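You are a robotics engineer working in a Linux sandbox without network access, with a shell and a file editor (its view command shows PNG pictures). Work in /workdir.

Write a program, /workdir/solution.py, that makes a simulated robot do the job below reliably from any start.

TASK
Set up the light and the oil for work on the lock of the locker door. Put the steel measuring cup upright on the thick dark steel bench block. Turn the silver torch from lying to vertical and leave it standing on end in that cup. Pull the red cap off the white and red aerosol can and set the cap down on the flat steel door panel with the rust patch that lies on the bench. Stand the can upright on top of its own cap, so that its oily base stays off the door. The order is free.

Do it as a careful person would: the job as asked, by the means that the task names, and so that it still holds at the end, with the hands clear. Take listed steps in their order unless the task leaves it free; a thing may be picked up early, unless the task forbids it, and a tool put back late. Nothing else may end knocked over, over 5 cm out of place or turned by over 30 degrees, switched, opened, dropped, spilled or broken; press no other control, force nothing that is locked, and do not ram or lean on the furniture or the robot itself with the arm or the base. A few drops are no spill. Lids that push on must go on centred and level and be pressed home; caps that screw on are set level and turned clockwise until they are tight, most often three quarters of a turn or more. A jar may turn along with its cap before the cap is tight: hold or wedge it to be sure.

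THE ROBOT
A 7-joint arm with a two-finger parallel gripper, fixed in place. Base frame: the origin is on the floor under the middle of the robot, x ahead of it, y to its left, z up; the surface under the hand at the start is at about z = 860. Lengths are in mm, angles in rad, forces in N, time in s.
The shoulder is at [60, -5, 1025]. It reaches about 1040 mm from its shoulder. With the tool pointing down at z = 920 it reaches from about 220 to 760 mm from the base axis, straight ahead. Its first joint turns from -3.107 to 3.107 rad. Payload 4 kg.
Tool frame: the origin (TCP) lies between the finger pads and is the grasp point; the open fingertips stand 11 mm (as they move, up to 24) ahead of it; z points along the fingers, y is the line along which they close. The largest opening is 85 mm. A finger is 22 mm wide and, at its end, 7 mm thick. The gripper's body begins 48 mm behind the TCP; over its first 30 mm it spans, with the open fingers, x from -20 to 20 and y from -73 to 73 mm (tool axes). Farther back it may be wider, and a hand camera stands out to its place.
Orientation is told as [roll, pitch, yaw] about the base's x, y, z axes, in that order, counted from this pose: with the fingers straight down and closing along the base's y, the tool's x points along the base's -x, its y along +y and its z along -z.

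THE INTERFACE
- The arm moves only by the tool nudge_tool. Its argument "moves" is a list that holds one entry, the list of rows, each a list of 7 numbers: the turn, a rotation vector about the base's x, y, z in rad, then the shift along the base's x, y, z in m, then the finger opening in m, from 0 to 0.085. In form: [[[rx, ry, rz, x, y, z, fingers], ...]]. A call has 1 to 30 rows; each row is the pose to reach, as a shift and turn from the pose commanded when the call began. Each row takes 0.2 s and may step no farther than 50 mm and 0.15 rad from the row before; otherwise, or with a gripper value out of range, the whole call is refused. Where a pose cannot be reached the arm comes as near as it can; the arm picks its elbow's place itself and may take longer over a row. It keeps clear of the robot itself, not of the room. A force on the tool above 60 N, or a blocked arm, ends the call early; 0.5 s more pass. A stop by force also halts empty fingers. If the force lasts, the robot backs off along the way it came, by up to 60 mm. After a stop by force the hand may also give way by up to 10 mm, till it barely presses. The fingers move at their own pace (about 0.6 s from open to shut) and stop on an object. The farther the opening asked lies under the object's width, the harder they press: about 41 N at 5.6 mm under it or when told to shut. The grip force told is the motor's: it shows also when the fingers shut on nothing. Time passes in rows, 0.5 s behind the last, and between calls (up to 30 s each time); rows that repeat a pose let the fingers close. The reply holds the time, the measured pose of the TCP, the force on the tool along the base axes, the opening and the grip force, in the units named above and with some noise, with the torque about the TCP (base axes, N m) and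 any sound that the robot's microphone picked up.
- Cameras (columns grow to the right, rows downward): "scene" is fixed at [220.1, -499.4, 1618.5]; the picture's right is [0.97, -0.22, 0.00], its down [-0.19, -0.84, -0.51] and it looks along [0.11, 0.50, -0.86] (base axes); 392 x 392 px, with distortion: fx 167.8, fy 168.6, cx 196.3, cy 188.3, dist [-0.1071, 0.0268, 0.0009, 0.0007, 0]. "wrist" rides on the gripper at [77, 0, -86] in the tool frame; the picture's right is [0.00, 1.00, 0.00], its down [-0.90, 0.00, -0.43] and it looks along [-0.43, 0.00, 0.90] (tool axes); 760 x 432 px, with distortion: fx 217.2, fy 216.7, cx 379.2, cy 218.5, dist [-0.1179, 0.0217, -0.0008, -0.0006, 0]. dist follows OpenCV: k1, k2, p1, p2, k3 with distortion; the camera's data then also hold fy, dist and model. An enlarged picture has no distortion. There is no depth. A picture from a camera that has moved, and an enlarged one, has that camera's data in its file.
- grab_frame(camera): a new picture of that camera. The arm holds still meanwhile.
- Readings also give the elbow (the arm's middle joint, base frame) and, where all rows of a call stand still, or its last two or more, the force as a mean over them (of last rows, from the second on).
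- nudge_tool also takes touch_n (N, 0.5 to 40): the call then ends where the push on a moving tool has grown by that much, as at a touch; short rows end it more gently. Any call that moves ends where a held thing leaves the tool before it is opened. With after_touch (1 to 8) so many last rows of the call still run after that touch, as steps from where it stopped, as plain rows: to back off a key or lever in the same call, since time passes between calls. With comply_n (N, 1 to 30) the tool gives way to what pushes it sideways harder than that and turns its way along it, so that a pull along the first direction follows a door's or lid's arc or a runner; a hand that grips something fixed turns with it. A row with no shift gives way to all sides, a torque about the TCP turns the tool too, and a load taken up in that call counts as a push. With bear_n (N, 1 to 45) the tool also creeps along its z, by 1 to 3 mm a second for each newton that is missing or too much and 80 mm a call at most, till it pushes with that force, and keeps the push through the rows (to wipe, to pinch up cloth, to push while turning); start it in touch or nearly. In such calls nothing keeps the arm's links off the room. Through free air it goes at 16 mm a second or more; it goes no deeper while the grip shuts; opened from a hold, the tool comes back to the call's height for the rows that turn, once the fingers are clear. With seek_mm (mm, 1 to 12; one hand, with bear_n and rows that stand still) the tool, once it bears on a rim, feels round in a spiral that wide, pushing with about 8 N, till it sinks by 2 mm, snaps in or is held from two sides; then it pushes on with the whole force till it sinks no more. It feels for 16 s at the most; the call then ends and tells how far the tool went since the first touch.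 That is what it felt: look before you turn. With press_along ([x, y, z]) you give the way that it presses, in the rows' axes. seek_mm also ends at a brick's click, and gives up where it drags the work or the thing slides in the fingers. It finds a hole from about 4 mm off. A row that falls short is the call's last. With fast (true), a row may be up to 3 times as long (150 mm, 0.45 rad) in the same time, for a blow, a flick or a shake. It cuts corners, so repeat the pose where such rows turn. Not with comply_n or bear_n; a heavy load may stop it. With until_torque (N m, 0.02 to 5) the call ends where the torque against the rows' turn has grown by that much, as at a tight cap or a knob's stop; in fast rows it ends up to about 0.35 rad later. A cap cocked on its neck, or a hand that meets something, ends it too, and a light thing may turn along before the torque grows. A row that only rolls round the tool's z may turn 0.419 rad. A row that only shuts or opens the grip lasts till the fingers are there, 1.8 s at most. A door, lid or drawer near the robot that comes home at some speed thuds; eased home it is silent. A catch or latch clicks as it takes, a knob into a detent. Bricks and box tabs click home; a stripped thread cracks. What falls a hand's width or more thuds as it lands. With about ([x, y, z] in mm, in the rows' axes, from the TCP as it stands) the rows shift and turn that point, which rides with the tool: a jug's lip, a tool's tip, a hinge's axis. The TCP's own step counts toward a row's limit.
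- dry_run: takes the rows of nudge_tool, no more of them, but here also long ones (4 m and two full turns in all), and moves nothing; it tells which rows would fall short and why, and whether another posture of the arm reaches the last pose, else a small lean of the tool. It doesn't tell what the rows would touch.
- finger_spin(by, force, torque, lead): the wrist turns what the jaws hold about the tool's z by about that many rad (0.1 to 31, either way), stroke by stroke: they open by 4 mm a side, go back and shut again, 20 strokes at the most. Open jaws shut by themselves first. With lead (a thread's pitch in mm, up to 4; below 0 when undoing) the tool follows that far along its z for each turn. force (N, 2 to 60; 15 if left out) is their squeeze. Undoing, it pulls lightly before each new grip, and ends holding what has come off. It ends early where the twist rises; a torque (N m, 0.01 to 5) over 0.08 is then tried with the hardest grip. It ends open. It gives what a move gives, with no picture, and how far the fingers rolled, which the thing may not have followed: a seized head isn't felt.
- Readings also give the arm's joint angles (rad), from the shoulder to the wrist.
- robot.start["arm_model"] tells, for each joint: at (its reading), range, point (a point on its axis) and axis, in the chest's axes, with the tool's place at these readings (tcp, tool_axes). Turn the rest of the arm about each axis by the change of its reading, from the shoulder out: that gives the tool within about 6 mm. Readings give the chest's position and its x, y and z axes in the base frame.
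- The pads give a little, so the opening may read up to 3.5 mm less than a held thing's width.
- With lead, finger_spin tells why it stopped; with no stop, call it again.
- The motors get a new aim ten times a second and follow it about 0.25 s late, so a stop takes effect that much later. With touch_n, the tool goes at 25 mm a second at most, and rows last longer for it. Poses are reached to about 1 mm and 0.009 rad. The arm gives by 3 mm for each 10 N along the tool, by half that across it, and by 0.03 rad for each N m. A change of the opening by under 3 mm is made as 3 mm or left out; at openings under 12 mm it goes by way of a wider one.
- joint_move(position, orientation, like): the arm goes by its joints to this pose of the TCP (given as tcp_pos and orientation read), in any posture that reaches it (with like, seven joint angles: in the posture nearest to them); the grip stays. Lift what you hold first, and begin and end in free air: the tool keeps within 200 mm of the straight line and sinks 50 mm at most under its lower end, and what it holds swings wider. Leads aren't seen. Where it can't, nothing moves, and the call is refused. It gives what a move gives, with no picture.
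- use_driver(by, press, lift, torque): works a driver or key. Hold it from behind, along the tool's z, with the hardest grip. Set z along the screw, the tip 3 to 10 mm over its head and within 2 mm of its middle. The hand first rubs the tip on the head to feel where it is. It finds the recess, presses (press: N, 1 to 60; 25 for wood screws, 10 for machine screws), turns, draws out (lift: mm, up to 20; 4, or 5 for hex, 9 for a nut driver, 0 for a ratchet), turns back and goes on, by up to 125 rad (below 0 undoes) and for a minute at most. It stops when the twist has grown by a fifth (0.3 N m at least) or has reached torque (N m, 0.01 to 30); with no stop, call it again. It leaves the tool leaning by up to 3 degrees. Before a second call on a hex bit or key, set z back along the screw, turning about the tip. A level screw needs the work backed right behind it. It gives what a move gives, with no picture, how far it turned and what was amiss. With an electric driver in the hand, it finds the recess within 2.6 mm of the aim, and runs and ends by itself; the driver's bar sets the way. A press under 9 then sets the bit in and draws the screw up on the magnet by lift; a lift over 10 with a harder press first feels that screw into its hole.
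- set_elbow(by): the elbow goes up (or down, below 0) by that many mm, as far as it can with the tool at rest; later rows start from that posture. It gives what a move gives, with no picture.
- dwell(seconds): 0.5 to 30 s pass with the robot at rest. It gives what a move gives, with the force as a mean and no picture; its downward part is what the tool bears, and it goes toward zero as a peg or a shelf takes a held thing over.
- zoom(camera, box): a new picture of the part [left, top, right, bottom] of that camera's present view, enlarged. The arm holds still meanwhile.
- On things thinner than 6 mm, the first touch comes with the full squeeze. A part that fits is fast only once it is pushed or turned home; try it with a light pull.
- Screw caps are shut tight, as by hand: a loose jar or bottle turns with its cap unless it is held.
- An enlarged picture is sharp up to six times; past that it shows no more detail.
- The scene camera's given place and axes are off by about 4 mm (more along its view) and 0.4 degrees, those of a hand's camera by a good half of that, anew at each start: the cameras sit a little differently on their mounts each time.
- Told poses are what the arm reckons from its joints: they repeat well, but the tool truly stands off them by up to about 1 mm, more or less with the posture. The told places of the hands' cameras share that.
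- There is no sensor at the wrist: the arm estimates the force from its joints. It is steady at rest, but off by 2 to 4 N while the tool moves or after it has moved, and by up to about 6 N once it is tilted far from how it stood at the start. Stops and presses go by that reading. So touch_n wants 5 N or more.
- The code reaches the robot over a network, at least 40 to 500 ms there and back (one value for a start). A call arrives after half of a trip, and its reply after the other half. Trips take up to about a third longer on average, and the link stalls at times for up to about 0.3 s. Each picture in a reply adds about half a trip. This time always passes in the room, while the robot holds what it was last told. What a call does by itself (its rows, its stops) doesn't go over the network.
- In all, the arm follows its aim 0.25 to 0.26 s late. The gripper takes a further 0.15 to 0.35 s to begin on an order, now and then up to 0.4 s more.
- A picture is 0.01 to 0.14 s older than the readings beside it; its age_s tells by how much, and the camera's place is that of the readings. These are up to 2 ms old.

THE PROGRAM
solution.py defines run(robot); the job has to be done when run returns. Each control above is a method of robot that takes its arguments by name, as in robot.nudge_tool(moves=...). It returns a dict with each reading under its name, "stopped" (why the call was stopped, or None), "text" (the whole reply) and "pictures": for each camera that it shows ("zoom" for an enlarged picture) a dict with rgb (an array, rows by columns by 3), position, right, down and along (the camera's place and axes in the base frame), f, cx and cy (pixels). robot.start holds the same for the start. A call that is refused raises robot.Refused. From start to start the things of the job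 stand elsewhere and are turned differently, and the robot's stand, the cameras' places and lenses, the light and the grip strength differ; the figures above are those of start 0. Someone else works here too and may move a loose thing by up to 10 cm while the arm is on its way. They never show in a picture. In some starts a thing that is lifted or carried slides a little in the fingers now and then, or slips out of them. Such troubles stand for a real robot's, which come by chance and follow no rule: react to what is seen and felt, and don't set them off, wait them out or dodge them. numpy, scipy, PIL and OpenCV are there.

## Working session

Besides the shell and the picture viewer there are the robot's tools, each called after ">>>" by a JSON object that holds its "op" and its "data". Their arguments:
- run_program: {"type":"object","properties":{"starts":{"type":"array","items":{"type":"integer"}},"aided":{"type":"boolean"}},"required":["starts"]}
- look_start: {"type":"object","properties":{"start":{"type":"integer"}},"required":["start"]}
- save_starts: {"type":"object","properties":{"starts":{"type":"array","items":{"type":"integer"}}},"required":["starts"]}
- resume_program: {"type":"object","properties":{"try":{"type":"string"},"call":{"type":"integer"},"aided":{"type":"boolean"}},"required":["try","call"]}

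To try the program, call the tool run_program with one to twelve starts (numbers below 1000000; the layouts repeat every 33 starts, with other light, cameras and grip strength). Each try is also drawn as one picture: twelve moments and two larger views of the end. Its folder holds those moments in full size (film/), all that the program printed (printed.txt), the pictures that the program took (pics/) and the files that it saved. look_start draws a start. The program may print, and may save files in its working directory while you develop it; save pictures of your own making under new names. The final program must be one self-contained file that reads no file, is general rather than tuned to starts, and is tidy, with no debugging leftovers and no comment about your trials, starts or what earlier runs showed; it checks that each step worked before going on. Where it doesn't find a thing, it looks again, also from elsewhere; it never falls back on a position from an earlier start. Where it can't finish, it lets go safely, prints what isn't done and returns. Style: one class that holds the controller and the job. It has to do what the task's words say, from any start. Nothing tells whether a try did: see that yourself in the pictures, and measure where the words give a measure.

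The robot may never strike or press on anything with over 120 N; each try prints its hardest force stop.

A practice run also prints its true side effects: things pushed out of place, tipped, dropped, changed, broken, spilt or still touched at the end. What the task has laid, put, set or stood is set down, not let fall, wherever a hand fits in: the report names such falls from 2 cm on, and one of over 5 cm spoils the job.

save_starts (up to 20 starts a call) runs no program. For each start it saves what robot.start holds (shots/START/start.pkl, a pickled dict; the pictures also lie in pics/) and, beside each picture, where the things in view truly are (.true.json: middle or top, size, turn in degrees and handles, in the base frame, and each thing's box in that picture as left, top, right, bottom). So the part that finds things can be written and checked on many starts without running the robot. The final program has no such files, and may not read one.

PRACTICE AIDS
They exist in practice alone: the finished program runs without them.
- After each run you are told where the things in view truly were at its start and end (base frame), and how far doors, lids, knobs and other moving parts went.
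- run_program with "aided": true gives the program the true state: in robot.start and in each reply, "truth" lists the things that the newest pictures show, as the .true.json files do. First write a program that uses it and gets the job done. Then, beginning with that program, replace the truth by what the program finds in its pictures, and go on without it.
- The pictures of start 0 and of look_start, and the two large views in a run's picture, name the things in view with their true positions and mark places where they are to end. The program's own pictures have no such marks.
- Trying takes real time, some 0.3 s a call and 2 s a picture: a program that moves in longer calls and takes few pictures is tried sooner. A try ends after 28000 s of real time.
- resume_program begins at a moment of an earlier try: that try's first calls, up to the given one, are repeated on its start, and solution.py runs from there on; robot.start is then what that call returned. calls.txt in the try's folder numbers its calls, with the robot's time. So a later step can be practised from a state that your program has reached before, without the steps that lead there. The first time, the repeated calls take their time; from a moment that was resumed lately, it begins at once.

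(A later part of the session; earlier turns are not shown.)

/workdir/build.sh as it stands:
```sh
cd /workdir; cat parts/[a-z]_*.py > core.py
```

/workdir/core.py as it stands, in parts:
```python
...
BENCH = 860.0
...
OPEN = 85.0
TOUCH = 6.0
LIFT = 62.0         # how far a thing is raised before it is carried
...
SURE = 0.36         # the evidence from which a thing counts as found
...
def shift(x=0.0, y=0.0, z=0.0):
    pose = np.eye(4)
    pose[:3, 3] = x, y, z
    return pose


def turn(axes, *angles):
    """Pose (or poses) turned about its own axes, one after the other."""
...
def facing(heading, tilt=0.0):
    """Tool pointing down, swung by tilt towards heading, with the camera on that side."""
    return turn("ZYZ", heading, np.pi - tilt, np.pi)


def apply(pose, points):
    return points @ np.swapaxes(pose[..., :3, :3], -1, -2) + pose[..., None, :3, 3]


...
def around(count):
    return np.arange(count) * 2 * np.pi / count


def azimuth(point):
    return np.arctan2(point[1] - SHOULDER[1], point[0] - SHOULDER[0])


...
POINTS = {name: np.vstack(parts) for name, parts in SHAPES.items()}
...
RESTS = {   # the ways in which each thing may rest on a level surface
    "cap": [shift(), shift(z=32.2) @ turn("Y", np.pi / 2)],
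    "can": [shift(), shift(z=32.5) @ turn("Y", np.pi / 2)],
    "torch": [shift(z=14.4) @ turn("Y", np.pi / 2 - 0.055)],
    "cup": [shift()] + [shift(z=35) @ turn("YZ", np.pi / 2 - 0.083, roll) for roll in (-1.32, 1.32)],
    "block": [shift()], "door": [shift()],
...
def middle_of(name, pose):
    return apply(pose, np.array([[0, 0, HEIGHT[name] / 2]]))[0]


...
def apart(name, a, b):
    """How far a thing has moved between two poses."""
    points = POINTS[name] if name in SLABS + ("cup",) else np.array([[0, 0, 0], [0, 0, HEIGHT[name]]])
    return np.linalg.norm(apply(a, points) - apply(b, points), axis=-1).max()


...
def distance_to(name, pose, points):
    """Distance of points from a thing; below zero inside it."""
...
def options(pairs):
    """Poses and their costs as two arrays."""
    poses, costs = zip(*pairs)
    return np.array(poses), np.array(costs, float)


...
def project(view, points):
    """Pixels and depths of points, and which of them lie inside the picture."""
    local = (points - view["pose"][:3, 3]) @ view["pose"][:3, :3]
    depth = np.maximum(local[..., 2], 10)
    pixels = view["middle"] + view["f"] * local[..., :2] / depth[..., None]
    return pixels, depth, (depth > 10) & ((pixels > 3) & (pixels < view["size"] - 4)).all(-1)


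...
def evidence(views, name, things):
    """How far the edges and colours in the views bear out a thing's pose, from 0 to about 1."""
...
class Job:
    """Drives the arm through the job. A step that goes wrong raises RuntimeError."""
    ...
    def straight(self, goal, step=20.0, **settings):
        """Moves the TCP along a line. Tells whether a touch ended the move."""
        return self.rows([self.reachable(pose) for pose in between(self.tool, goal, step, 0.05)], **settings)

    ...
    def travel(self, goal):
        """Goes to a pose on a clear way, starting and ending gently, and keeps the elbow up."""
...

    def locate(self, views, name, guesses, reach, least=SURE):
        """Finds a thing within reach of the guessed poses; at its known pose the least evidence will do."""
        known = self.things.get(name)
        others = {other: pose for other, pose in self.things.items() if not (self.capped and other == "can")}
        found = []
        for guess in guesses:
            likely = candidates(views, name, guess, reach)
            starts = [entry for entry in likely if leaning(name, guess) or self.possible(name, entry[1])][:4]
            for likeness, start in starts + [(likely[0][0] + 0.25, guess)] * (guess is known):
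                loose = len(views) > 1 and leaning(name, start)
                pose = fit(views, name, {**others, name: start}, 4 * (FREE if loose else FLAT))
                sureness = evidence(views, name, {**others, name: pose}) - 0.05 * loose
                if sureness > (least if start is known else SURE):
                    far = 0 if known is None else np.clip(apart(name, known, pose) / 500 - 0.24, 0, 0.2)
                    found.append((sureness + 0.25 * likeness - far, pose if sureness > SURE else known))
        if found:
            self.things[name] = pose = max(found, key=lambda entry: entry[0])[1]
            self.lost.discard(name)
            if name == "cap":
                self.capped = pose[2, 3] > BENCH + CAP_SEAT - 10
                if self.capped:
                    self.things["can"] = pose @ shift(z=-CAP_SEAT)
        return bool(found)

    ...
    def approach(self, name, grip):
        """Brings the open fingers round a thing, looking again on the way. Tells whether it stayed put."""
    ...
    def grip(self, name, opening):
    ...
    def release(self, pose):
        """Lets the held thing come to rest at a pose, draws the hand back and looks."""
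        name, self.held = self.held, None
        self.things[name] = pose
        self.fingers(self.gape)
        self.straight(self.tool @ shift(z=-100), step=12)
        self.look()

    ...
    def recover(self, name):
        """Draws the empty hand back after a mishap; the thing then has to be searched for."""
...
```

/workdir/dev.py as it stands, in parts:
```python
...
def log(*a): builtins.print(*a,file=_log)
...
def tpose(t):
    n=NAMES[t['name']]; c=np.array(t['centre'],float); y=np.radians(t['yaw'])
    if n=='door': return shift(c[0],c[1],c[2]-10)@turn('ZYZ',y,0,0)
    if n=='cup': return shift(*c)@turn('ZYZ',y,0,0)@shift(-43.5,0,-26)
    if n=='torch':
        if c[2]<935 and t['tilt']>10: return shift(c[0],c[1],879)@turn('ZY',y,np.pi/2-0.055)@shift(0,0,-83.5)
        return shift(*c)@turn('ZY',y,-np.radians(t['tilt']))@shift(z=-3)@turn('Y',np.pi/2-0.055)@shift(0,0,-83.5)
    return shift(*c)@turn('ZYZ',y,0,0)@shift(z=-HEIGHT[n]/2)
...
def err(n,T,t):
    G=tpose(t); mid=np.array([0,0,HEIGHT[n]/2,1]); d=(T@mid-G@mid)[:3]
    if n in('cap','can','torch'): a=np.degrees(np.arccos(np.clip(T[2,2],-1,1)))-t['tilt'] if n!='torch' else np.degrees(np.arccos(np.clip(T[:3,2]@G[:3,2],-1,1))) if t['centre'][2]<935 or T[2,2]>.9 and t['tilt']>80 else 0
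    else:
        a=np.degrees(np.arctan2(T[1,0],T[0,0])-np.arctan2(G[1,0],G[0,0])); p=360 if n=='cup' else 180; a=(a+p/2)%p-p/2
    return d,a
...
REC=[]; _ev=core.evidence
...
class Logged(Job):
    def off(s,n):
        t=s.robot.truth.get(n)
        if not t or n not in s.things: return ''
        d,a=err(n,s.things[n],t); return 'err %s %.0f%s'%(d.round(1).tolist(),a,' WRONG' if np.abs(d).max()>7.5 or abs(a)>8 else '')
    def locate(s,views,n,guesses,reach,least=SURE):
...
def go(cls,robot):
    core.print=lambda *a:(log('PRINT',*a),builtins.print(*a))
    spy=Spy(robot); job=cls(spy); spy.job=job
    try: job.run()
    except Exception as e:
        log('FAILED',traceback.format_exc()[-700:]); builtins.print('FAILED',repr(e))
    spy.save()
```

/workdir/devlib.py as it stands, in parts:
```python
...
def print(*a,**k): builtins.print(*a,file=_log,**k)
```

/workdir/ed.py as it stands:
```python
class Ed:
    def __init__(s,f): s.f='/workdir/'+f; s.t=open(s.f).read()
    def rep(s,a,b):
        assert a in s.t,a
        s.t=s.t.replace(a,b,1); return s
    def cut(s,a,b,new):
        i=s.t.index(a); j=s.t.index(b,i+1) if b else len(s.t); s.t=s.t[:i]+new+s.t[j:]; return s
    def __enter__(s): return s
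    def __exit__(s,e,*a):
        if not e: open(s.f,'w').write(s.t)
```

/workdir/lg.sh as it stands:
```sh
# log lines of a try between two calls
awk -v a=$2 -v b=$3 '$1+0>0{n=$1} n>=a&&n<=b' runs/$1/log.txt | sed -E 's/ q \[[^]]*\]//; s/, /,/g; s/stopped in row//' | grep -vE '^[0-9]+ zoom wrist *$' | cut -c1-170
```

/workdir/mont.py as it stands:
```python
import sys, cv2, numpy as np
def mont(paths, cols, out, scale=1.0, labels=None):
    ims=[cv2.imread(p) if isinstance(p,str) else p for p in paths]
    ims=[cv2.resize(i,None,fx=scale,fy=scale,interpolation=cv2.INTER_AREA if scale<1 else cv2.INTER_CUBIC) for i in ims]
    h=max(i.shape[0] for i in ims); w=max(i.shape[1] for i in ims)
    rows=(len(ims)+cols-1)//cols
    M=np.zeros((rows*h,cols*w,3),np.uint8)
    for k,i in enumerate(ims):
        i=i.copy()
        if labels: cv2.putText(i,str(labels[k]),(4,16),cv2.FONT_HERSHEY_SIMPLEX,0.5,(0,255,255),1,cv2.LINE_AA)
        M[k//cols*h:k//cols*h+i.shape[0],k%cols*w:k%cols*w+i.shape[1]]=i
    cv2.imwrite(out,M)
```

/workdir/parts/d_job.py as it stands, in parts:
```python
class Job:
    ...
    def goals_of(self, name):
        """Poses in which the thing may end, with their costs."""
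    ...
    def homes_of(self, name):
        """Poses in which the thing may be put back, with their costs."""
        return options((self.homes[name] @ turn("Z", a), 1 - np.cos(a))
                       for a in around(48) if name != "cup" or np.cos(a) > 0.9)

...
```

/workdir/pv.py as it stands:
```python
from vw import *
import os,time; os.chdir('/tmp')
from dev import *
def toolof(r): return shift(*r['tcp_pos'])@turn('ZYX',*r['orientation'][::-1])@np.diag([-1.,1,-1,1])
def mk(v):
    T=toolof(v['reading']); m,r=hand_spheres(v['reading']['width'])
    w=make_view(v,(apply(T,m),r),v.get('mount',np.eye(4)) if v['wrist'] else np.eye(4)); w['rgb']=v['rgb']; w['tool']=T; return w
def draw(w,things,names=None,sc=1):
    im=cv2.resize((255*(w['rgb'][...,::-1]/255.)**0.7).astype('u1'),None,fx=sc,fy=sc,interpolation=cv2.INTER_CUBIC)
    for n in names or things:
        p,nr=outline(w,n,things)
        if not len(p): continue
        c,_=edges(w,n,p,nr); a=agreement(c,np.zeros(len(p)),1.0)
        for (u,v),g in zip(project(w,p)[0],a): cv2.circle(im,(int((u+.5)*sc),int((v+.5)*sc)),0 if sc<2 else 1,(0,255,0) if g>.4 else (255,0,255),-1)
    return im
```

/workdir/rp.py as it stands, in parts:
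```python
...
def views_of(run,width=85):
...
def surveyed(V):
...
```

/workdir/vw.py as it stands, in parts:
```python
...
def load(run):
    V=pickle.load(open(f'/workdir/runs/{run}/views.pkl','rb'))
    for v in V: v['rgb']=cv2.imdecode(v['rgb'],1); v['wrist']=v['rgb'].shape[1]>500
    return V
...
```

View /workdir/runs/035_start1009/film.png

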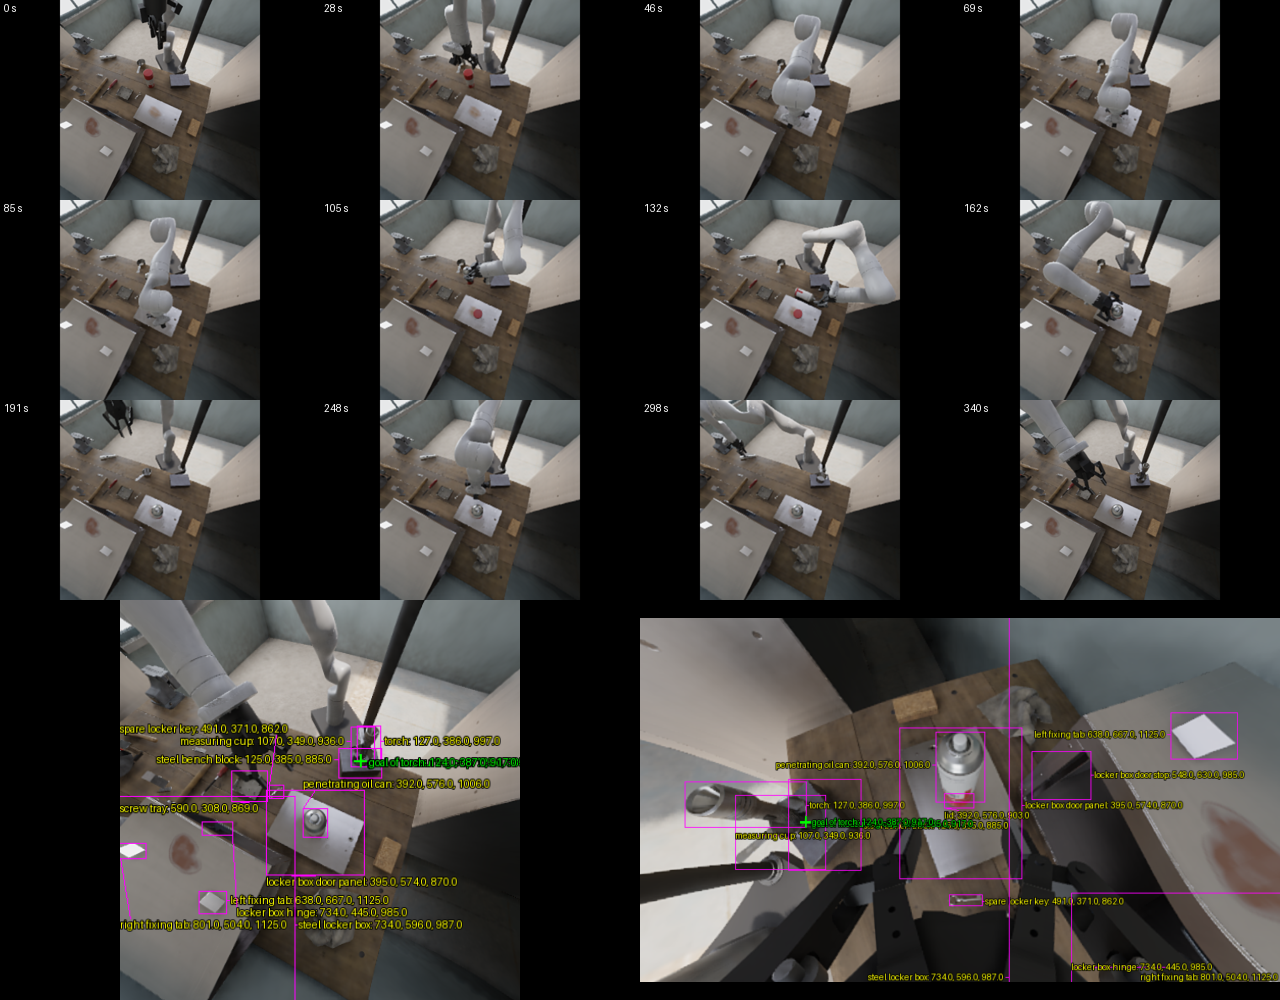

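```bash
cd /workdir && cat vw.py | head -30; cat > rp6.py <<'EOF'
from pv import *
import core
V={v['call']:v for v in load('035_start1009') if v['wrist'] and v['kind']=='zoom'}; print(list(V))
W={k:mk(v) for k,v in V.items()}
th,h,mount,walls=pickle.load(open('/workdir/st1009.pkl','rb'))
class Fake: start={'tcp_pos':[400,0,1200],'orientation':[0,0,0],'width':85}
job=Job(Fake()); job.things=dict(th); job.capped=False
below=shift(300,380,BENCH); G=[below@shift(z=h)@r for h in (0,50,20) for r in RESTS['cup']]
vs=[W[k] for k in (4,6,8)]; REC.clear(); job.locate(vs,'cup',G,350)
for x,_,p in sorted(REC,key=lambda e:-e[0])[:5]: print(round(x,2),middle_of('cup',p).round(1),p[:3,2].round(2),p[:3,0].round(2))
P=V[12]['things']['cup']; Q=max((P@turn('Z',a) for a in (2.64,-2.64)),key=lambda p:-abs(p[2,0]-P[2,0]))
ims=[]
for k in (4,6,8,10,12,15):
    w=W[k]; print(k,[round(evidence([w],'cup',{**th,'cup':p}),2) for p in (P,Q)])
    im=draw(w,{**th,'cup':Q},['cup'],2); u,v=project(w,middle_of('cup',Q)[None])[0][0]*2
    ims.append(cv2.getRectSubPix(im,(520,400),(u,v)))
cv2.imwrite('/tmp/e5.png',np.vstack([np.hstack(ims[:3]),np.hstack(ims[3:])]))
EOF
python3 rp6.py
```

```text
import pickle,cv2,sys,glob,numpy as np
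sys.path.insert(0,'/workdir')
from mont import mont
def load(run):
    V=pickle.load(open(f'/workdir/runs/{run}/views.pkl','rb'))
    for v in V: v['rgb']=cv2.imdecode(v['rgb'],1); v['wrist']=v['rgb'].shape[1]>500
    return V
if __name__=='__main__':
    V=[v for v in load(sys.argv[1]) if v['kind']=='zoom' and v['wrist']==(sys.argv[2]=='w')]
    a,b=int(sys.argv[3]),int(sys.argv[4]); V=V[a:b]
    mont([v['rgb'][...,::-1] for v in V],int(sys.argv[5]),'/workdir/v/a.png',float(sys.argv[6]),['%d %s'%(v['call'],v['held'] or '') for v in V])
[1, 4, 6, 8, 10, 12, 15, 19, 23, 25, 28, 31, 34, 37, 39, 42, 46, 49, 51, 54, 57, 60, 62]
0.49 [323.5 404.5 897.2] [0.38 0.92 0.08] [-0.89  0.38 -0.25]
0.4 [324.3 404.5 897.2] [0.45 0.89 0.08] [ 0.88 -0.41 -0.25]
0.31 [314.7 412.6 897.2] [-0.69 -0.72  0.08] [ 0.69 -0.68 -0.25]
0.29 [314.6 412.4 897.2] [-0.71 -0.7   0.08] [-0.7   0.67 -0.25]
0.27 [573.2 334.9 897.2] [0.62 0.78 0.08] [ 0.77 -0.59 -0.25]
4 [np.float64(0.32), np.float64(0.36)]
6 [np.float64(0.36), np.float64(0.43)]
8 [np.float64(0.32), np.float64(0.4)]
10 [np.float64(0.53), np.float64(0.59)]
12 [np.float64(0.44), np.float64(0.51)]
15 [np.float64(0.27), np.float64(0.34)]
```

View /tmp/e5.png

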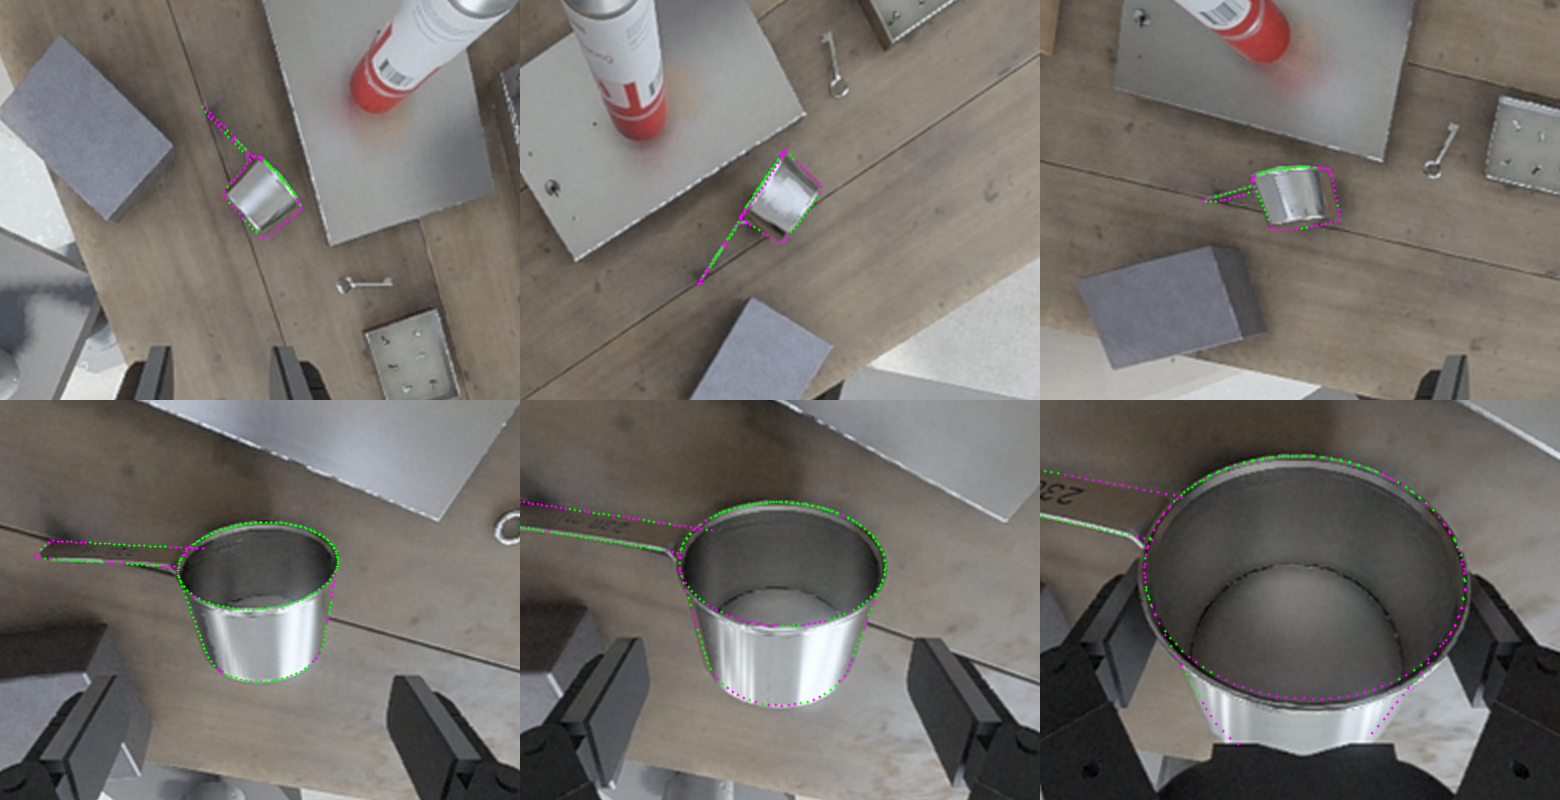

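```bash
cd /workdir && cmp solution.py core_034.py && python3 - <<'EOF'
from ed import Ed
import glob
def where(s):
    return [f for f in sorted(glob.glob('parts/*.py')) if s in open(f).read()][0]
def rep(a,b):
    with Ed(where(a)) as e: e.rep(a,b)
rep('''                    far = 0 if known is None else np.clip(apart(name, known, pose) / 500 - 0.24, 0, 0.2)
                    found.append((sureness + 0.25 * likeness - far, pose if sureness > SURE else known))
''','''                    merit = sureness + 0.25 * likeness - self.doubt(name, pose)
                    found.append((merit, pose if sureness > SURE else known))
''')
rep('''    def locate(self, views, name''','''    def doubt(self, name, pose):
        """How much it counts against a pose that it is far from the known one; a lost thing may have spun."""
        known = self.things.get(name, pose)
        shifted = np.linalg.norm(middle_of(name, known) - middle_of(name, pose))
        return np.clip((shifted if name in self.lost else apart(name, known, pose)) / 500 - 0.24, 0, 0.2)

    def locate(self, views, name''')
EOF
sh build.sh; awk 'length>110' core.py
cat > rp7.py <<'EOF'
from pv import *
V={v['call']:v for v in load('035_start1009') if v['wrist'] and v['kind']=='zoom'}
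th,h,mount,walls=pickle.load(open('/workdir/st1009.pkl','rb'))
class Fake: start={'tcp_pos':[400,0,1200],'orientation':[0,0,0],'width':85}
below=shift(300,380,BENCH); G=[below@shift(z=h)@r for h in (0,50,20) for r in RESTS['cup']]
for lost in ((),('cup',)):
    job=Job(Fake()); job.things=dict(th); job.capped=False; job.lost=set(lost)
    job.locate([mk(V[k]) for k in (4,6,8)],'cup',G,350); print(lost,job.things['cup'][:3,0].round(2))
EOF
python3 rp7.py
cat > tipsol.py <<'EOF'
# practice only: lays the cup on its side, forgets how it lies, and leaves the rest to the program
import sys; sys.path.insert(0,'/workdir')
from dev import *
class Tip(Logged):
    tipped=False; tipping=False
    def grips_of(s,n):
        if not s.tipping: return super().grips_of(n)
        return options((shift(z=27)@facing(a,t),0) for a in around(24) if np.cos(a)>0.2 for t in (0.7,0.85,1.0,1.15,1.3))
    def move(s,n):
        if n=='cup' and not s.tipped:
            s.tipped=s.tipping=True
            try: s.tip()
            finally: s.tipping=False
        super().move(n)
    def tip(s):
        rng=np.random.default_rng(int(abs(s.robot.start['tcp_pos'][0]*1000+s.robot.start['pictures']['scene']['f']*1e4)))
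        s.opening=s.gape=OPEN; home=s.things['cup']
        for _ in range(30):
            yaw=rng.uniform(0,6.28); rest=RESTS['cup'][rng.integers(1,3)]; u=rng.uniform(0.2,0.55)
            p=home[:2,3]*(1-u)+s.things['block'][:2,3]*u; d=s.things['door'][:2,3]-p; p=p+35*d/np.linalg.norm(d)
            goal=shift(*p,BENCH)@turn('Z',yaw)@rest
            if min(distance_to(o,s.things[o],apply(goal,POINTS['cup'])).min() for o in ('door','block','torch'))<12: continue
            plan=s.plan('cup',goal[None],np.zeros(1))
            if plan and s.approach('cup',plan[0]): break
        else: return log('NO TIP')
        s.grip('cup',0); s.straight(shift(z=LIFT)@s.tool,step=10)
        place=goal@np.linalg.inv(s.in_hand); s.travel(shift(z=LIFT)@place); s.straight(shift(z=-6)@place,step=3,touch_n=TOUCH); s.release(goal)
        log('TIPPED mouth',round(np.degrees(yaw-azimuth(p))%360),middle_of('cup',goal).round(),goal[:3,0].round(2))
        s.things['cup']=shift(*(p+rng.normal(size=2)*30),BENCH)@turn('Z',rng.uniform(0,6.28)); s.gape=34; s.recover('cup')
def run(robot): go(Tip,robot)
EOF
python3 - <<'EOF'
from ed import Ed
with Ed('dev.py') as e:
    e.rep('''    if n=='cup': return shift(*c)''','''    if n=='cup' and t['tilt']>60: return shift(*c)@turn('ZY',y,0.25)@shift(-43.5,0,0)@shift(z=-26)
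    if n=='cup': return shift(*c)''')
    e.rep('''        d,a=err(n,s.things[n],t); return''','''        if n=='cup' and t['tilt']>60:
            T=s.things[n]; d=(T@[43.5,0,26,1])[:3]-t['centre']; return 'lying err %s%s'%(d.round(1).tolist(),' WRONG' if np.abs(d).max()>7.5 else '')
        d,a=err(n,s.things[n],t); return''')
EOF
cp tipsol.py solution.py
```

```text
() [ 0.88 -0.41 -0.25]
('cup',) [-0.89  0.38 -0.25]
```

>>> {"op": "run_program", "data": {"starts": [1,2,8,14,19,24], "aided": true}}

```text
start 1: the program ran to its end; ended at 251 s after 155 calls; force stops 0; side effects: none; picture: runs/036_start1/film.png
truly, at the start (base frame, mm): measuring cup middle [574.0, 85.0, 886.0], turned -159.0 degrees; steel bench block middle [227.0, 537.0, 885.0], turned -46.0 degrees; torch middle [751.0, -24.0, 882.0], turned 126.0 degrees; penetrating oil can middle [504.0, 237.0, 941.0], turned 72.0 degrees; locker box door panel middle [501.0, 539.0, 870.0], turned -47.0 degrees; lid middle [504.0, 237.0, 1013.0], turned 72.0 degrees
truly, at the end (base frame, mm): measuring cup middle [252.0, 571.0, 936.0], turned 57.0 degrees; steel bench block middle [227.0, 537.0, 885.0], turned -46.0 degrees; torch middle [229.0, 535.0, 997.0], turned 138.0 degrees; penetrating oil can middle [503.0, 536.0, 1006.0], turned 125.0 degrees; locker box door panel middle [501.0, 539.0, 870.0], turned -47.0 degrees; lid middle [502.0, 538.0, 903.0], turned 125.0 degrees; locker box door stop middle [654.0, 594.0, 985.0], turned to 40.0 degrees (shut -45.0, open 60.0); spare locker key middle [597.0, 336.0, 862.0], turned 25.0 degrees; left fixing tab middle [744.0, 631.0, 1125.0], turned to 50.0 degrees (shut 0.0, open 60.0); hinge screw middle [686.0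, 313.0, 865.0], turned -105.0 degrees; screw tray middle [697.0, 272.0, 869.0], turned -45.0 degrees; locker box hinge middle [840.0, 409.0, 985.0], turned to 0.0 degrees (shut 0.0, open 95.0); right fixing tab middle [907.0, 468.0, 1125.0], turned to 50.0 degrees (shut 0.0, open 60.0); steel locker box middle [840.0, 560.0, 987.0], turned -45.0 degrees
truly, parts that move: locker box hinge turns from 0 (shut) to 95 (open) degrees: 0 at the start, 0 to 0 on the way, 0 at the end; middle bench drawer slides from 0 (shut) to 320 (open) mm: 0 at the start, 0 to 0 on the way, 0 at the end; locker box door stop turns from -45 (shut) to 60 (open) degrees: 40 at the start, 40 to 40 on the way, 40 at the end; left bench drawer slides from 0 (shut) to 320 (open) mm: 0 at the start, 0 to 0 on the way, 0 at the end; locker box door lock barrel turns from 0 (shut) to 360 (open) degrees: -0 at the start, -0 to -0 on the way, 0 at the end; left fixing tab turns from 0 (shut) to 60 (open) degrees: 50 at the start, 50 to 50 on the way, 50 at the end; right fixing tab turns from 0 (shut) to 60 (open) degrees: 50 at the start, 50 to 50 on the way, 50 at the end; bent end of the strip turns from 0 (shut) to 60 (open) degrees: 35 at the start, 35 to 35 on the way, 35 at the end

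start 2: the program ran to its end; ended at 179 s after 114 calls; force stops 0; side effects: none; picture: runs/036_start2/film.png
truly, at the start (base frame, mm): measuring cup middle [511.0, 148.0, 886.0], turned -65.0 degrees; steel bench block middle [124.0, 544.0, 885.0], turned -118.0 degrees; torch middle [794.0, -176.0, 882.0], turned 44.0 degrees; penetrating oil can middle [409.0, 253.0, 941.0], turned -62.0 degrees; locker box door panel middle [466.0, 574.0, 870.0], turned -47.0 degrees; lid middle [409.0, 253.0, 1013.0], turned -62.0 degrees
truly, at the end (base frame, mm): measuring cup middle [141.0, 582.0, 936.0], turned 67.0 degrees; steel bench block middle [124.0, 544.0, 885.0], turned -118.0 degrees; torch middle [127.0, 544.0, 997.0], turned 149.0 degrees; penetrating oil can middle [492.0, 549.0, 1006.0], turned -4.0 degrees; locker box door panel middle [466.0, 574.0, 870.0], turned -47.0 degrees; lid middle [491.0, 549.0, 903.0], turned -60.0 degrees; locker box door stop middle [619.0, 630.0, 985.0], turned to 40.0 degrees (shut -45.0, open 60.0); left fixing tab middle [709.0, 666.0, 1125.0], turned to 50.0 degrees (shut 0.0, open 60.0); spare locker key middle [562.0, 371.0, 862.0], turned 25.0 degrees; locker box hinge middle [805.0, 444.0, 985.0], turned to 0.0 degrees (shut 0.0, open 95.0); hinge screw middle [651.0, 348.0, 865.0], turned -105.0 degrees; screw tray middle [661.0, 308.0, 869.0], turned -45.0 degrees; right fixing tab middle [871.0, 504.0, 1125.0], turned to 50.0 degrees (shut 0.0, open 60.0); steel locker box middle [805.0, 595.0, 987.0], turned -45.0 degrees; screwdriver middle [787.0, 213.0, 872.0], turned 35.0 degrees
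truly, parts that move: locker box door stop turns from -45 (shut) to 60 (open) degrees: 40 at the start, 40 to 40 on the way, 40 at the end; middle bench drawer slides from 0 (shut) to 320 (open) mm: 0 at the start, 0 to 0 on the way, 0 at the end; left bench drawer slides from 0 (shut) to 320 (open) mm: 0 at the start, 0 to 0 on the way, 0 at the end; locker box hinge turns from 0 (shut) to 95 (open) degrees: 0 at the start, 0 to 0 on the way, 0 at the end; locker box door lock barrel turns from 0 (shut) to 360 (open) degrees: -0 at the start, -0 to -0 on the way, -0 at the end; left fixing tab turns from 0 (shut) to 60 (open) degrees: 50 at the start, 50 to 50 on the way, 50 at the end; vice jaw slides from 0 (shut) to 80 (open) mm: 0 at the start, 0 to 0 on the way, 0 at the end; vice screw bar turns from 0 (shut) to 200 (open) degrees: 0 at the start, 0 to 0 on the way, 0 at the end

start 8: the program ran to its end; ended at 193 s after 117 calls; force stops 0; side effects: none; picture: runs/036_start8/film.png
truly, at the start (base frame, mm): measuring cup middle [486.0, -231.0, 886.0], turned 8.0 degrees; steel bench block middle [582.0, 323.0, 885.0], turned -112.0 degrees; torch middle [464.0, -513.0, 882.0], turned 114.0 degrees; penetrating oil can middle [446.0, -52.0, 941.0], turned 74.0 degrees; locker box door panel middle [785.0, 76.0, 870.0], turned -92.0 degrees; lid middle [446.0, -52.0, 1013.0], turned 74.0 degrees
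truly, at the end (base frame, mm): measuring cup middle [610.0, 353.0, 936.0], turned 47.0 degrees; steel bench block middle [582.0, 323.0, 885.0], turned -112.0 degrees; torch middle [580.0, 324.0, 997.0], turned 82.0 degrees; penetrating oil can middle [757.0, 39.0, 1006.0], turned 131.0 degrees; locker box door panel middle [785.0, 76.0, 870.0], turned -92.0 degrees; lid middle [757.0, 40.0, 903.0], turned 91.0 degrees; spare locker key middle [710.0, -135.0, 862.0], turned -20.0 degrees; locker box door stop middle [933.0, 8.0, 985.0], turned to 40.0 degrees (shut -45.0, open 60.0); hinge screw middle [714.0, -211.0, 865.0], turned -70.0 degrees; hinge screw middle [757.0, -214.0, 865.0], turned -150.0 degrees; left fixing tab middle [1022.0, -30.0, 1125.0], turned to 50.0 degrees (shut 0.0, open 60.0); hinge screw middle [751.0, -246.0, 865.0], turned 10.0 degrees; screw tray middle [735.0, -250.0, 869.0], turned -90.0 degrees; locker box hinge middle [934.0, -255.0, 985.0], turned to 0.0 degrees (shut 0.0, open 95.0); right fixing tab middle [1022.0, -260.0, 1125.0], turned to 50.0 degrees (shut 0.0, open 60.0); steel locker box middle [1040.0, -148.0, 987.0], turned -90.0 degrees
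truly, parts that move: left bench drawer slides from 0 (shut) to 320 (open) mm: 0 at the start, 0 to 0 on the way, 0 at the end; middle bench drawer slides from 0 (shut) to 320 (open) mm: 0 at the start, 0 to 0 on the way, 0 at the end; locker box door stop turns from -45 (shut) to 60 (open) degrees: 40 at the start, 40 to 40 on the way, 40 at the end; left fixing tab turns from 0 (shut) to 60 (open) degrees: 50 at the start, 50 to 50 on the way, 50 at the end; locker box hinge turns from 0 (shut) to 95 (open) degrees: 0 at the start, 0 to 0 on the way, 0 at the end; locker box door lock barrel turns from 0 (shut) to 360 (open) degrees: -0 at the start, -0 to -0 on the way, 0 at the end; right bench drawer slides from 0 (shut) to 320 (open) mm: 0 at the start, 0 to 0 on the way, 0 at the end; right fixing tab turns from 0 (shut) to 60 (open) degrees: 50 at the start, 50 to 50 on the way, 50 at the end

start 14: the program ran to its end; ended at 193 s after 119 calls; force stops 0; side effects: none; picture: runs/036_start14/film.png
truly, at the start (base frame, mm): measuring cup middle [593.0, 157.0, 886.0], turned -57.0 degrees; steel bench block middle [269.0, 327.0, 885.0], turned -124.0 degrees; torch middle [798.0, -141.0, 882.0], turned 123.0 degrees; penetrating oil can middle [344.0, 204.0, 941.0], turned -23.0 degrees; locker box door panel middle [466.0, 574.0, 870.0], turned -47.0 degrees; lid middle [344.0, 204.0, 1013.0], turned -23.0 degrees
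truly, at the end (base frame, mm): measuring cup middle [306.0, 346.0, 936.0], turned 27.0 degrees; steel bench block middle [269.0, 327.0, 885.0], turned -124.0 degrees; torch middle [268.0, 327.0, 997.0], turned 139.0 degrees; penetrating oil can middle [488.0, 549.0, 1006.0], turned -56.0 degrees; locker box door panel middle [466.0, 574.0, 870.0], turned -47.0 degrees; lid middle [488.0, 550.0, 903.0], turned 7.0 degrees; locker box door stop middle [619.0, 630.0, 985.0], turned to 40.0 degrees (shut -45.0, open 60.0); left fixing tab middle [709.0, 667.0, 1125.0], turned to 50.0 degrees (shut 0.0, open 60.0); spare locker key middle [562.0, 371.0, 862.0], turned 25.0 degrees; locker box hinge middle [805.0, 445.0, 985.0], turned to 0.0 degrees (shut 0.0, open 95.0); screw tray middle [661.0, 308.0, 869.0], turned -45.0 degrees; right fixing tab middle [871.0, 504.0, 1125.0], turned to 50.0 degrees (shut 0.0, open 60.0); steel locker box middle [804.0, 596.0, 987.0], turned -45.0 degrees; screwdriver middle [787.0, 213.0, 872.0], turned 35.0 degrees
truly, parts that move: left bench drawer slides from 0 (shut) to 320 (open) mm: 0 at the start, 0 to 0 on the way, 0 at the end; locker box door stop turns from -45 (shut) to 60 (open) degrees: 40 at the start, 40 to 40 on the way, 40 at the end; left fixing tab turns from 0 (shut) to 60 (open) degrees: 50 at the start, 50 to 50 on the way, 50 at the end; locker box hinge turns from 0 (shut) to 95 (open) degrees: 0 at the start, 0 to 0 on the way, 0 at the end; locker box door lock barrel turns from 0 (shut) to 360 (open) degrees: -0 at the start, -0 to -0 on the way, 0 at the end; right fixing tab turns from 0 (shut) to 60 (open) degrees: 50 at the start, 50 to 50 on the way, 50 at the end; middle bench drawer slides from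 0 (shut) to 320 (open) mm: 0 at the start, 0 to 0 on the way, 0 at the end; bent end of the strip turns from 0 (shut) to 60 (open) degrees: 35 at the start, 35 to 35 on the way, 35 at the end

start 19: the program ran to its end; ended at 219 s after 115 calls; force stops 0; side effects: none; picture: runs/036_start19/film.png
truly, at the start (base frame, mm): measuring cup middle [393.0, 121.0, 886.0], turned 61.0 degrees; steel bench block middle [125.0, 385.0, 885.0], turned 161.0 degrees; torch middle [677.0, -163.0, 882.0], turned -10.0 degrees; penetrating oil can middle [360.0, 317.0, 941.0], turned -151.0 degrees; locker box door panel middle [395.0, 574.0, 870.0], turned -47.0 degrees; lid middle [360.0, 317.0, 1013.0], turned -151.0 degrees
truly, at the end (base frame, mm): measuring cup middle [110.0, 424.0, 936.0], turned 110.0 degrees; steel bench block middle [125.0, 385.0, 885.0], turned 161.0 degrees; torch middle [127.0, 383.0, 997.0], turned 156.0 degrees; penetrating oil can middle [395.0, 575.0, 1006.0], turned -99.0 degrees; locker box door panel middle [395.0, 574.0, 870.0], turned -47.0 degrees; lid middle [395.0, 576.0, 903.0], turned -141.0 degrees; locker box door stop middle [548.0, 630.0, 985.0], turned to 40.0 degrees (shut -45.0, open 60.0); left fixing tab middle [638.0, 667.0, 1125.0], turned to 50.0 degrees (shut 0.0, open 60.0); spare locker key middle [491.0, 371.0, 862.0], turned 25.0 degrees; locker box hinge middle [734.0, 445.0, 985.0], turned to 0.0 degrees (shut 0.0, open 95.0); screw tray middle [590.0, 308.0, 869.0], turned -45.0 degrees; right fixing tab middle [801.0, 504.0, 1125.0], turned to 50.0 degrees (shut 0.0, open 60.0); steel locker box middle [734.0, 596.0, 987.0], turned -45.0 degrees
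truly, parts that move: locker box door stop turns from -45 (shut) to 60 (open) degrees: 40 at the start, 40 to 40 on the way, 40 at the end; left fixing tab turns from 0 (shut) to 60 (open) degrees: 50 at the start, 50 to 50 on the way, 50 at the end; locker box hinge turns from 0 (shut) to 95 (open) degrees: 0 at the start, 0 to 0 on the way, 0 at the end; locker box door lock barrel turns from 0 (shut) to 360 (open) degrees: -0 at the start, -0 to -0 on the way, -0 at the end; vice jaw slides from 0 (shut) to 80 (open) mm: 0 at the start, 0 to 0 on the way, 0 at the end; vice screw bar turns from 0 (shut) to 200 (open) degrees: 0 at the start, 0 to 0 on the way, 0 at the end; bent end of the strip turns from 0 (shut) to 60 (open) degrees: 35 at the start, 35 to 35 on the way, 35 at the end; right fixing tab turns from 0 (shut) to 60 (open) degrees: 50 at the start, 50 to 50 on the way, 50 at the end

start 24: the program ran to its end; ended at 200 s after 112 calls; force stops 0; side effects: none; picture: runs/036_start24/film.png
truly, at the start (base frame, mm): measuring cup middle [492.0, 110.0, 886.0], turned -57.0 degrees; steel bench block middle [172.0, 460.0, 885.0], turned -49.0 degrees; torch middle [716.0, -90.0, 882.0], turned -73.0 degrees; penetrating oil can middle [337.0, 350.0, 941.0], turned -106.0 degrees; locker box door panel middle [430.0, 610.0, 870.0], turned -47.0 degrees; lid middle [337.0, 350.0, 1013.0], turned -106.0 degrees
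truly, at the end (base frame, mm): measuring cup middle [192.0, 496.0, 936.0], turned 62.0 degrees; steel bench block middle [172.0, 460.0, 885.0], turned -49.0 degrees; torch middle [172.0, 459.0, 997.0], turned 141.0 degrees; penetrating oil can middle [410.0, 591.0, 1006.0], turned -140.0 degrees; locker box door panel middle [430.0, 610.0, 870.0], turned -47.0 degrees; lid middle [411.0, 591.0, 903.0], turned -112.0 degrees; locker box door stop middle [583.0, 665.0, 985.0], turned to 40.0 degrees (shut -45.0, open 60.0); spare locker key middle [527.0, 407.0, 862.0], turned 25.0 degrees; left fixing tab middle [673.0, 702.0, 1125.0], turned to 50.0 degrees (shut 0.0, open 60.0); locker box hinge middle [770.0, 480.0, 985.0], turned to 0.0 degrees (shut 0.0, open 95.0); screw tray middle [626.0, 343.0, 869.0], turned -45.0 degrees; right fixing tab middle [836.0, 539.0, 1125.0], turned to 50.0 degrees (shut 0.0, open 60.0); steel locker box middle [769.0, 631.0, 987.0], turned -45.0 degrees
truly, parts that move: locker box door stop turns from -45 (shut) to 60 (open) degrees: 40 at the start, 40 to 40 on the way, 40 at the end; left bench drawer slides from 0 (shut) to 320 (open) mm: 0 at the start, 0 to 0 on the way, 0 at the end; middle bench drawer slides from 0 (shut) to 320 (open) mm: 0 at the start, 0 to 0 on the way, 0 at the end; left fixing tab turns from 0 (shut) to 60 (open) degrees: 50 at the start, 50 to 50 on the way, 50 at the end; locker box door lock barrel turns from 0 (shut) to 360 (open) degrees: -0 at the start, -0 to -0 on the way, 0 at the end; locker box hinge turns from 0 (shut) to 95 (open) degrees: 0 at the start, 0 to 0 on the way, 0 at the end; right fixing tab turns from 0 (shut) to 60 (open) degrees: 50 at the start, 50 to 50 on the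 way, 50 at the end; vice jaw slides from 0 (shut) to 80 (open) mm: 0 at the start, 0 to 0 on the way, 0 at the end
```

```bash
cd /workdir && cp core_034.py solution.py; grep -H "TIP" runs/036_*/log.txt; python3 sm.py 036 12
```

```text
runs/036_start1/log.txt:NO TIP
runs/036_start14/log.txt:NO TIP
runs/036_start19/log.txt:NO TIP
runs/036_start2/log.txt:NO TIP
runs/036_start24/log.txt:NO TIP
runs/036_start8/log.txt:NO TIP
036_start1 cap0.59chec door0.83carr block0.86chec cup0.36chec torch0.35chec can0.60chec 
   21 t40 take pull_cap fingers MOVED can [-4,8,2] dy0 t4 MOVED cap [-2,4,2] dy0 t4 
   23 t42 ke pull_cap grip fingers MOVED can [5,-9,-2] dy0 t1 MOVED cap [2,-5,-2] dy0 t1 
   27 t48 take pull_cap fingers MOVED can [-5,8,1] dy0 t3 MOVED cap [-3,4,1] dy0 t3 
   29 t51 ke pull_cap grip fingers MOVED can [4,-8,-1] dy0 t0 MOVED cap [3,-5,-1] dy0 t0 
   30 t52 take pull_cap fingers MOVED can [-4,9,1] dy0 t3 MOVED cap [-3,6,1] dy0 t3 
   32 t55 ke pull_cap grip fingers MOVED can [4,-9,-1] dy1 t0 MOVED cap [2,-6,-1] dy1 t0 
   37 t61 take pull_cap straight MOVED can [0,0,16] dy0 t0 
   39 t64 take pull_cap straight MOVED can [0,0,-16] dy0 t0
036_start2 cap0.43chec door0.78put block0.85surv cup0.37carr torch0.33chec can0.48chec pop2@1007.3
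036_start8 cap0.47chec door0.82carr block0.50carr cup0.36chec torch0.35chec can0.55appr pop3@1005.9
036_start14 cap0.56chec door0.77put block0.68chec cup0.45chec torch0.39chec can0.62chec pop1@1006.9 
   63 t98 take approach straight MOVED cup [-6,-55,0] dy-1 t0 
   64 zoom wrist  MOVED cup [-1,-12,0] dy0 t0 
   SEE take.approach cup 0.54 m0.12 err [1.8,9.2,0.0] -0 WRONG 
   65 t100 take approach straight MOVED cup [-1,-9,0] dy1 t0
036_start19 cap0.31chec door0.71surv block0.77surv cup0.40carr torch0.29chec can0.41chec pop3@1006.4 slid can slid tor
036_start24 cap0.58surv door0.66surv block0.70surv cup0.33chec torch0.40chec can0.72chec pop2@1006.9
```

```bash
cd /workdir && sh lg.sh 036_start1 17 62 | cut -c1-150; python3 - <<'EOF'
from ed import Ed
with Ed('tipsol.py') as e:
    e.rep("if n=='cup' and not s.tipped:\n            s.tipped=s.tipping=True","if n=='cup' and not s.tipped:\n            super().move(n); s.tipped=s.tipping=True")
    e.rep("home=s.things['cup']","home=s.homes['cup']")
    e.rep("range(30)","range(80)").rep("u=rng.uniform(0.2,0.55)","u=rng.uniform(0.1,0.7)")
    e.rep("else: return log('NO TIP')","else: log('NO TIP'); raise RuntimeError('no tip')")
EOF
cat > tipplan.py <<'EOF'
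from rp import *
import rp
_g=glob.glob; rp.glob.glob=lambda p:sorted(_g(p))[:6]
for run in ('034_start1003','034_start1004','034_start1005','034_start1009','034_start1017','034_start1025'):
    V=views_of(run); job,views=surveyed(V); t=job.things; job.gape=OPEN
    t['cap']=t['door']@shift(z=20); t['can']=t['cap']@shift(z=46); job.capped=False
    home=t['cup']; out=[]
    for u in (0,0.3,0.6):
        s=''
        for rest in RESTS['cup'][1:]:
            for yaw in around(12):
                p=home[:2,3]*(1-u)+t['block'][:2,3]*u
                t['cup']=g=shift(*p,BENCH)@turn('Z',yaw+azimuth(p))@rest
                if min(distance_to(o,t[o],apply(g,POINTS['cup'])).min() for o in ('door','block','torch'))<0: s+='x'; continue
                s+='#' if job.plan('cup',*job.goals_of('cup')) else 'h' if job.plan('cup',*job.homes_of('cup')) else '.'
            s+=' '
        out.append(s)
    print(run,*out,sep=' | ',flush=True)
EOF
python3 tipplan.py
```

```text
  SEE take.approach cap 0.82 m0.81 err [1.0,-0.1,0.0] 0 
18 t35 take approach straight [505,237,1007.7] F [-1,-1,1] w 85.2 0  
19 t36 take pull_cap straight [505,237,1005.4] F [-1,0,1] w 85.2 0  
20 t38 ke pull_cap grip fingers [504,237,1005.3] F [-1,1,0] w 66.0 21  
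21 t40 take pull_cap fingers [505,237,1004.9] F [0,-1,0] w 79.7 0   MOVED can [-4,8,2] dy0 t4 MOVED cap [-2,4,2] dy0 t4
22 t40 take pull_cap straight [505,237,1006.0] F [0,0,-1] w 79.7 0  
23 t42 ke pull_cap grip fingers [505,237,1006.4] F [0,-1,2] w 66.0 21   MOVED can [5,-9,-2] dy0 t1 MOVED cap [2,-5,-2] dy0 t1
24 t44 take pull_cap fingers [505,237,1006.5] F [0,-1,2] w 79.9 0  
25 t45 take pull_cap straight [505,238,1005.6] F [-1,0,1] w 79.9 0  
26 t46 ke pull_cap grip fingers [505,237,1005.8] F [-2,1,2] w 66.0 21  
27 t48 take pull_cap fingers [505,237,1004.7] F [0,-1,-1] w 79.7 0   MOVED can [-5,8,1] dy0 t3 MOVED cap [-3,4,1] dy0 t3
28 t49 take pull_cap straight [505,237,1005.6] F [-1,0,0] w 79.9 0  
29 t51 ke pull_cap grip fingers [504,237,1005.3] F [-1,1,1] w 66.0 21   MOVED can [4,-8,-1] dy0 t0 MOVED cap [3,-5,-1] dy0 t0
30 t52 take pull_cap fingers [504,238,1005.6] F [-1,1,1] w 80.4 1   MOVED can [-4,9,1] dy0 t3 MOVED cap [-3,6,1] dy0 t3
31 t53 take pull_cap straight [505,236,1003.5] F [-2,0,0] w 80.4 1  
32 t55 ke pull_cap grip fingers [505,237,1004.0] F [-2,1,0] w 66.0 21   MOVED can [4,-9,-1] dy1 t0 MOVED cap [2,-6,-1] dy1 t0
33 t56 take pull_cap fingers [505,236,1003.7] F [-1,0,0] w 79.9 0  
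34 t57 take pull_cap straight [505,237,1010.5] F [-1,1,0] w 79.9 0  
35 t59 ke pull_cap grip fingers [505,237,1010.4] F [-1,-1,0] w 66.0 21  
36 zoom wrist | cap in hand [-1.  1. -3.] y73 t0
  HAND take.pull_cap cap 0.79 err [1.0,0.9,0.0] 0
37 t61 take pull_cap straight [505,237,1026.3] F [-1,0,-3] w 66.0 21  | cap in hand [-1.  1. -3.] y73 t0 MOVED can [0,0,16] dy0 t0
38 zoom wrist | cap in hand [-1.  1. -3.] y73 t0
  HAND take.pull_cap cap 0.81 err [1.4,0.8,-0.2] 0
39 t64 take pull_cap straight [505,237,1010.3] F [-1,0,0] w 66.0 20  | cap in hand [-1.  0. -3.] y73 t0 MOVED can [0,0,-16] dy0 t0
40 t66 take pull_cap fingers [505,237,1009.4] F [-1,0,1] w 79.9 0  
41 t66 take pull_cap straight [505,237,1007.4] F [0,1,1] w 79.9 0  
42 t68 ke pull_cap grip fingers [505,237,1007.6] F [-1,0,1] w 66.0 21  
43 t70 take pull_cap fingers [505,237,1007.6] F [-1,0,1] w 79.9 0  
44 t71 take pull_cap straight [505,237,1006.5] F [0,0,1] w 79.9 0  
45 t72 ke pull_cap grip fingers [505,237,1006.6] F [0,0,1] w 66.0 21  
46 t74 take pull_cap fingers [505,237,1006.6] F [0,0,1] w 79.9 0  
47 t75 take pull_cap straight [505,238,1005.7] F [-1,0,1] w 79.9 0  
48 t77 ke pull_cap grip fingers [505,237,1005.9] F [-1,0,1] w 66.0 20  
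49 t78 take pull_cap fingers [505,237,1005.9] F [-1,0,1] w 79.9 0  
50 t79 take pull_cap straight [505,238,1006.0] F [0,1,2] w 79.9 0  
51 t81 ke pull_cap grip fingers [504,237,1004.8] F [-2,1,1] w 66.0 20  
52 t82 take pull_cap fingers [504,237,1004.9] F [-1,0,1] w 79.9 0   heard: pop
53 t83 take pull_cap straight [505,236,1005.2] F [-1,1,1] w 79.9 0  
54 t85 ke pull_cap grip fingers [506,237,1005.9] F [-1,0,3] w 66.0 22  
55 t87 take pull_cap fingers [506,237,1005.2] F [0,-1,2] w 79.9 0  
56 t88 take pull_cap straight [505,237,1004.0] F [-1,1,1] w 79.9 0  
57 t90 ke pull_cap grip fingers [505,237,1004.0] F [-1,0,1] w 66.0 21  
58 t91 take pull_cap fingers [505,237,1004.0] F [-1,1,1] w 79.9 0  
59 t92 take pull_cap straight [505,237,1003.9] F [0,0,1] w 79.9 0  
60 t94 ke pull_cap grip fingers [505,237,1004.2] F [0,0,1] w 66.0 21  
61 t95 take pull_cap fingers [505,237,1004.2] F [0,1,1] w 79.9 0  
62 t96 take pull_cap straight [504,237,1003.2] F [-1,1,1] w 79.9 0  
034_start1003 | ############ ############  | ############ ############  | ############ ############ 
034_start1004 | ############ ############  | ############ ############  | #####xxx#### #xx###.##### 
034_start1005 | ############ ############  | #####x###### xx##########  | xxxxxxxx###x xxxxxxxx###x 
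034_start1009 | ############ ############  | ############ ############  | #x##xx###### xx##.######x 
034_start1017 | ############ ############  | ############ ############  | ####x####### x########### 
034_start1025 | ############ ############  | ############ ############  | ############ ############ 
```

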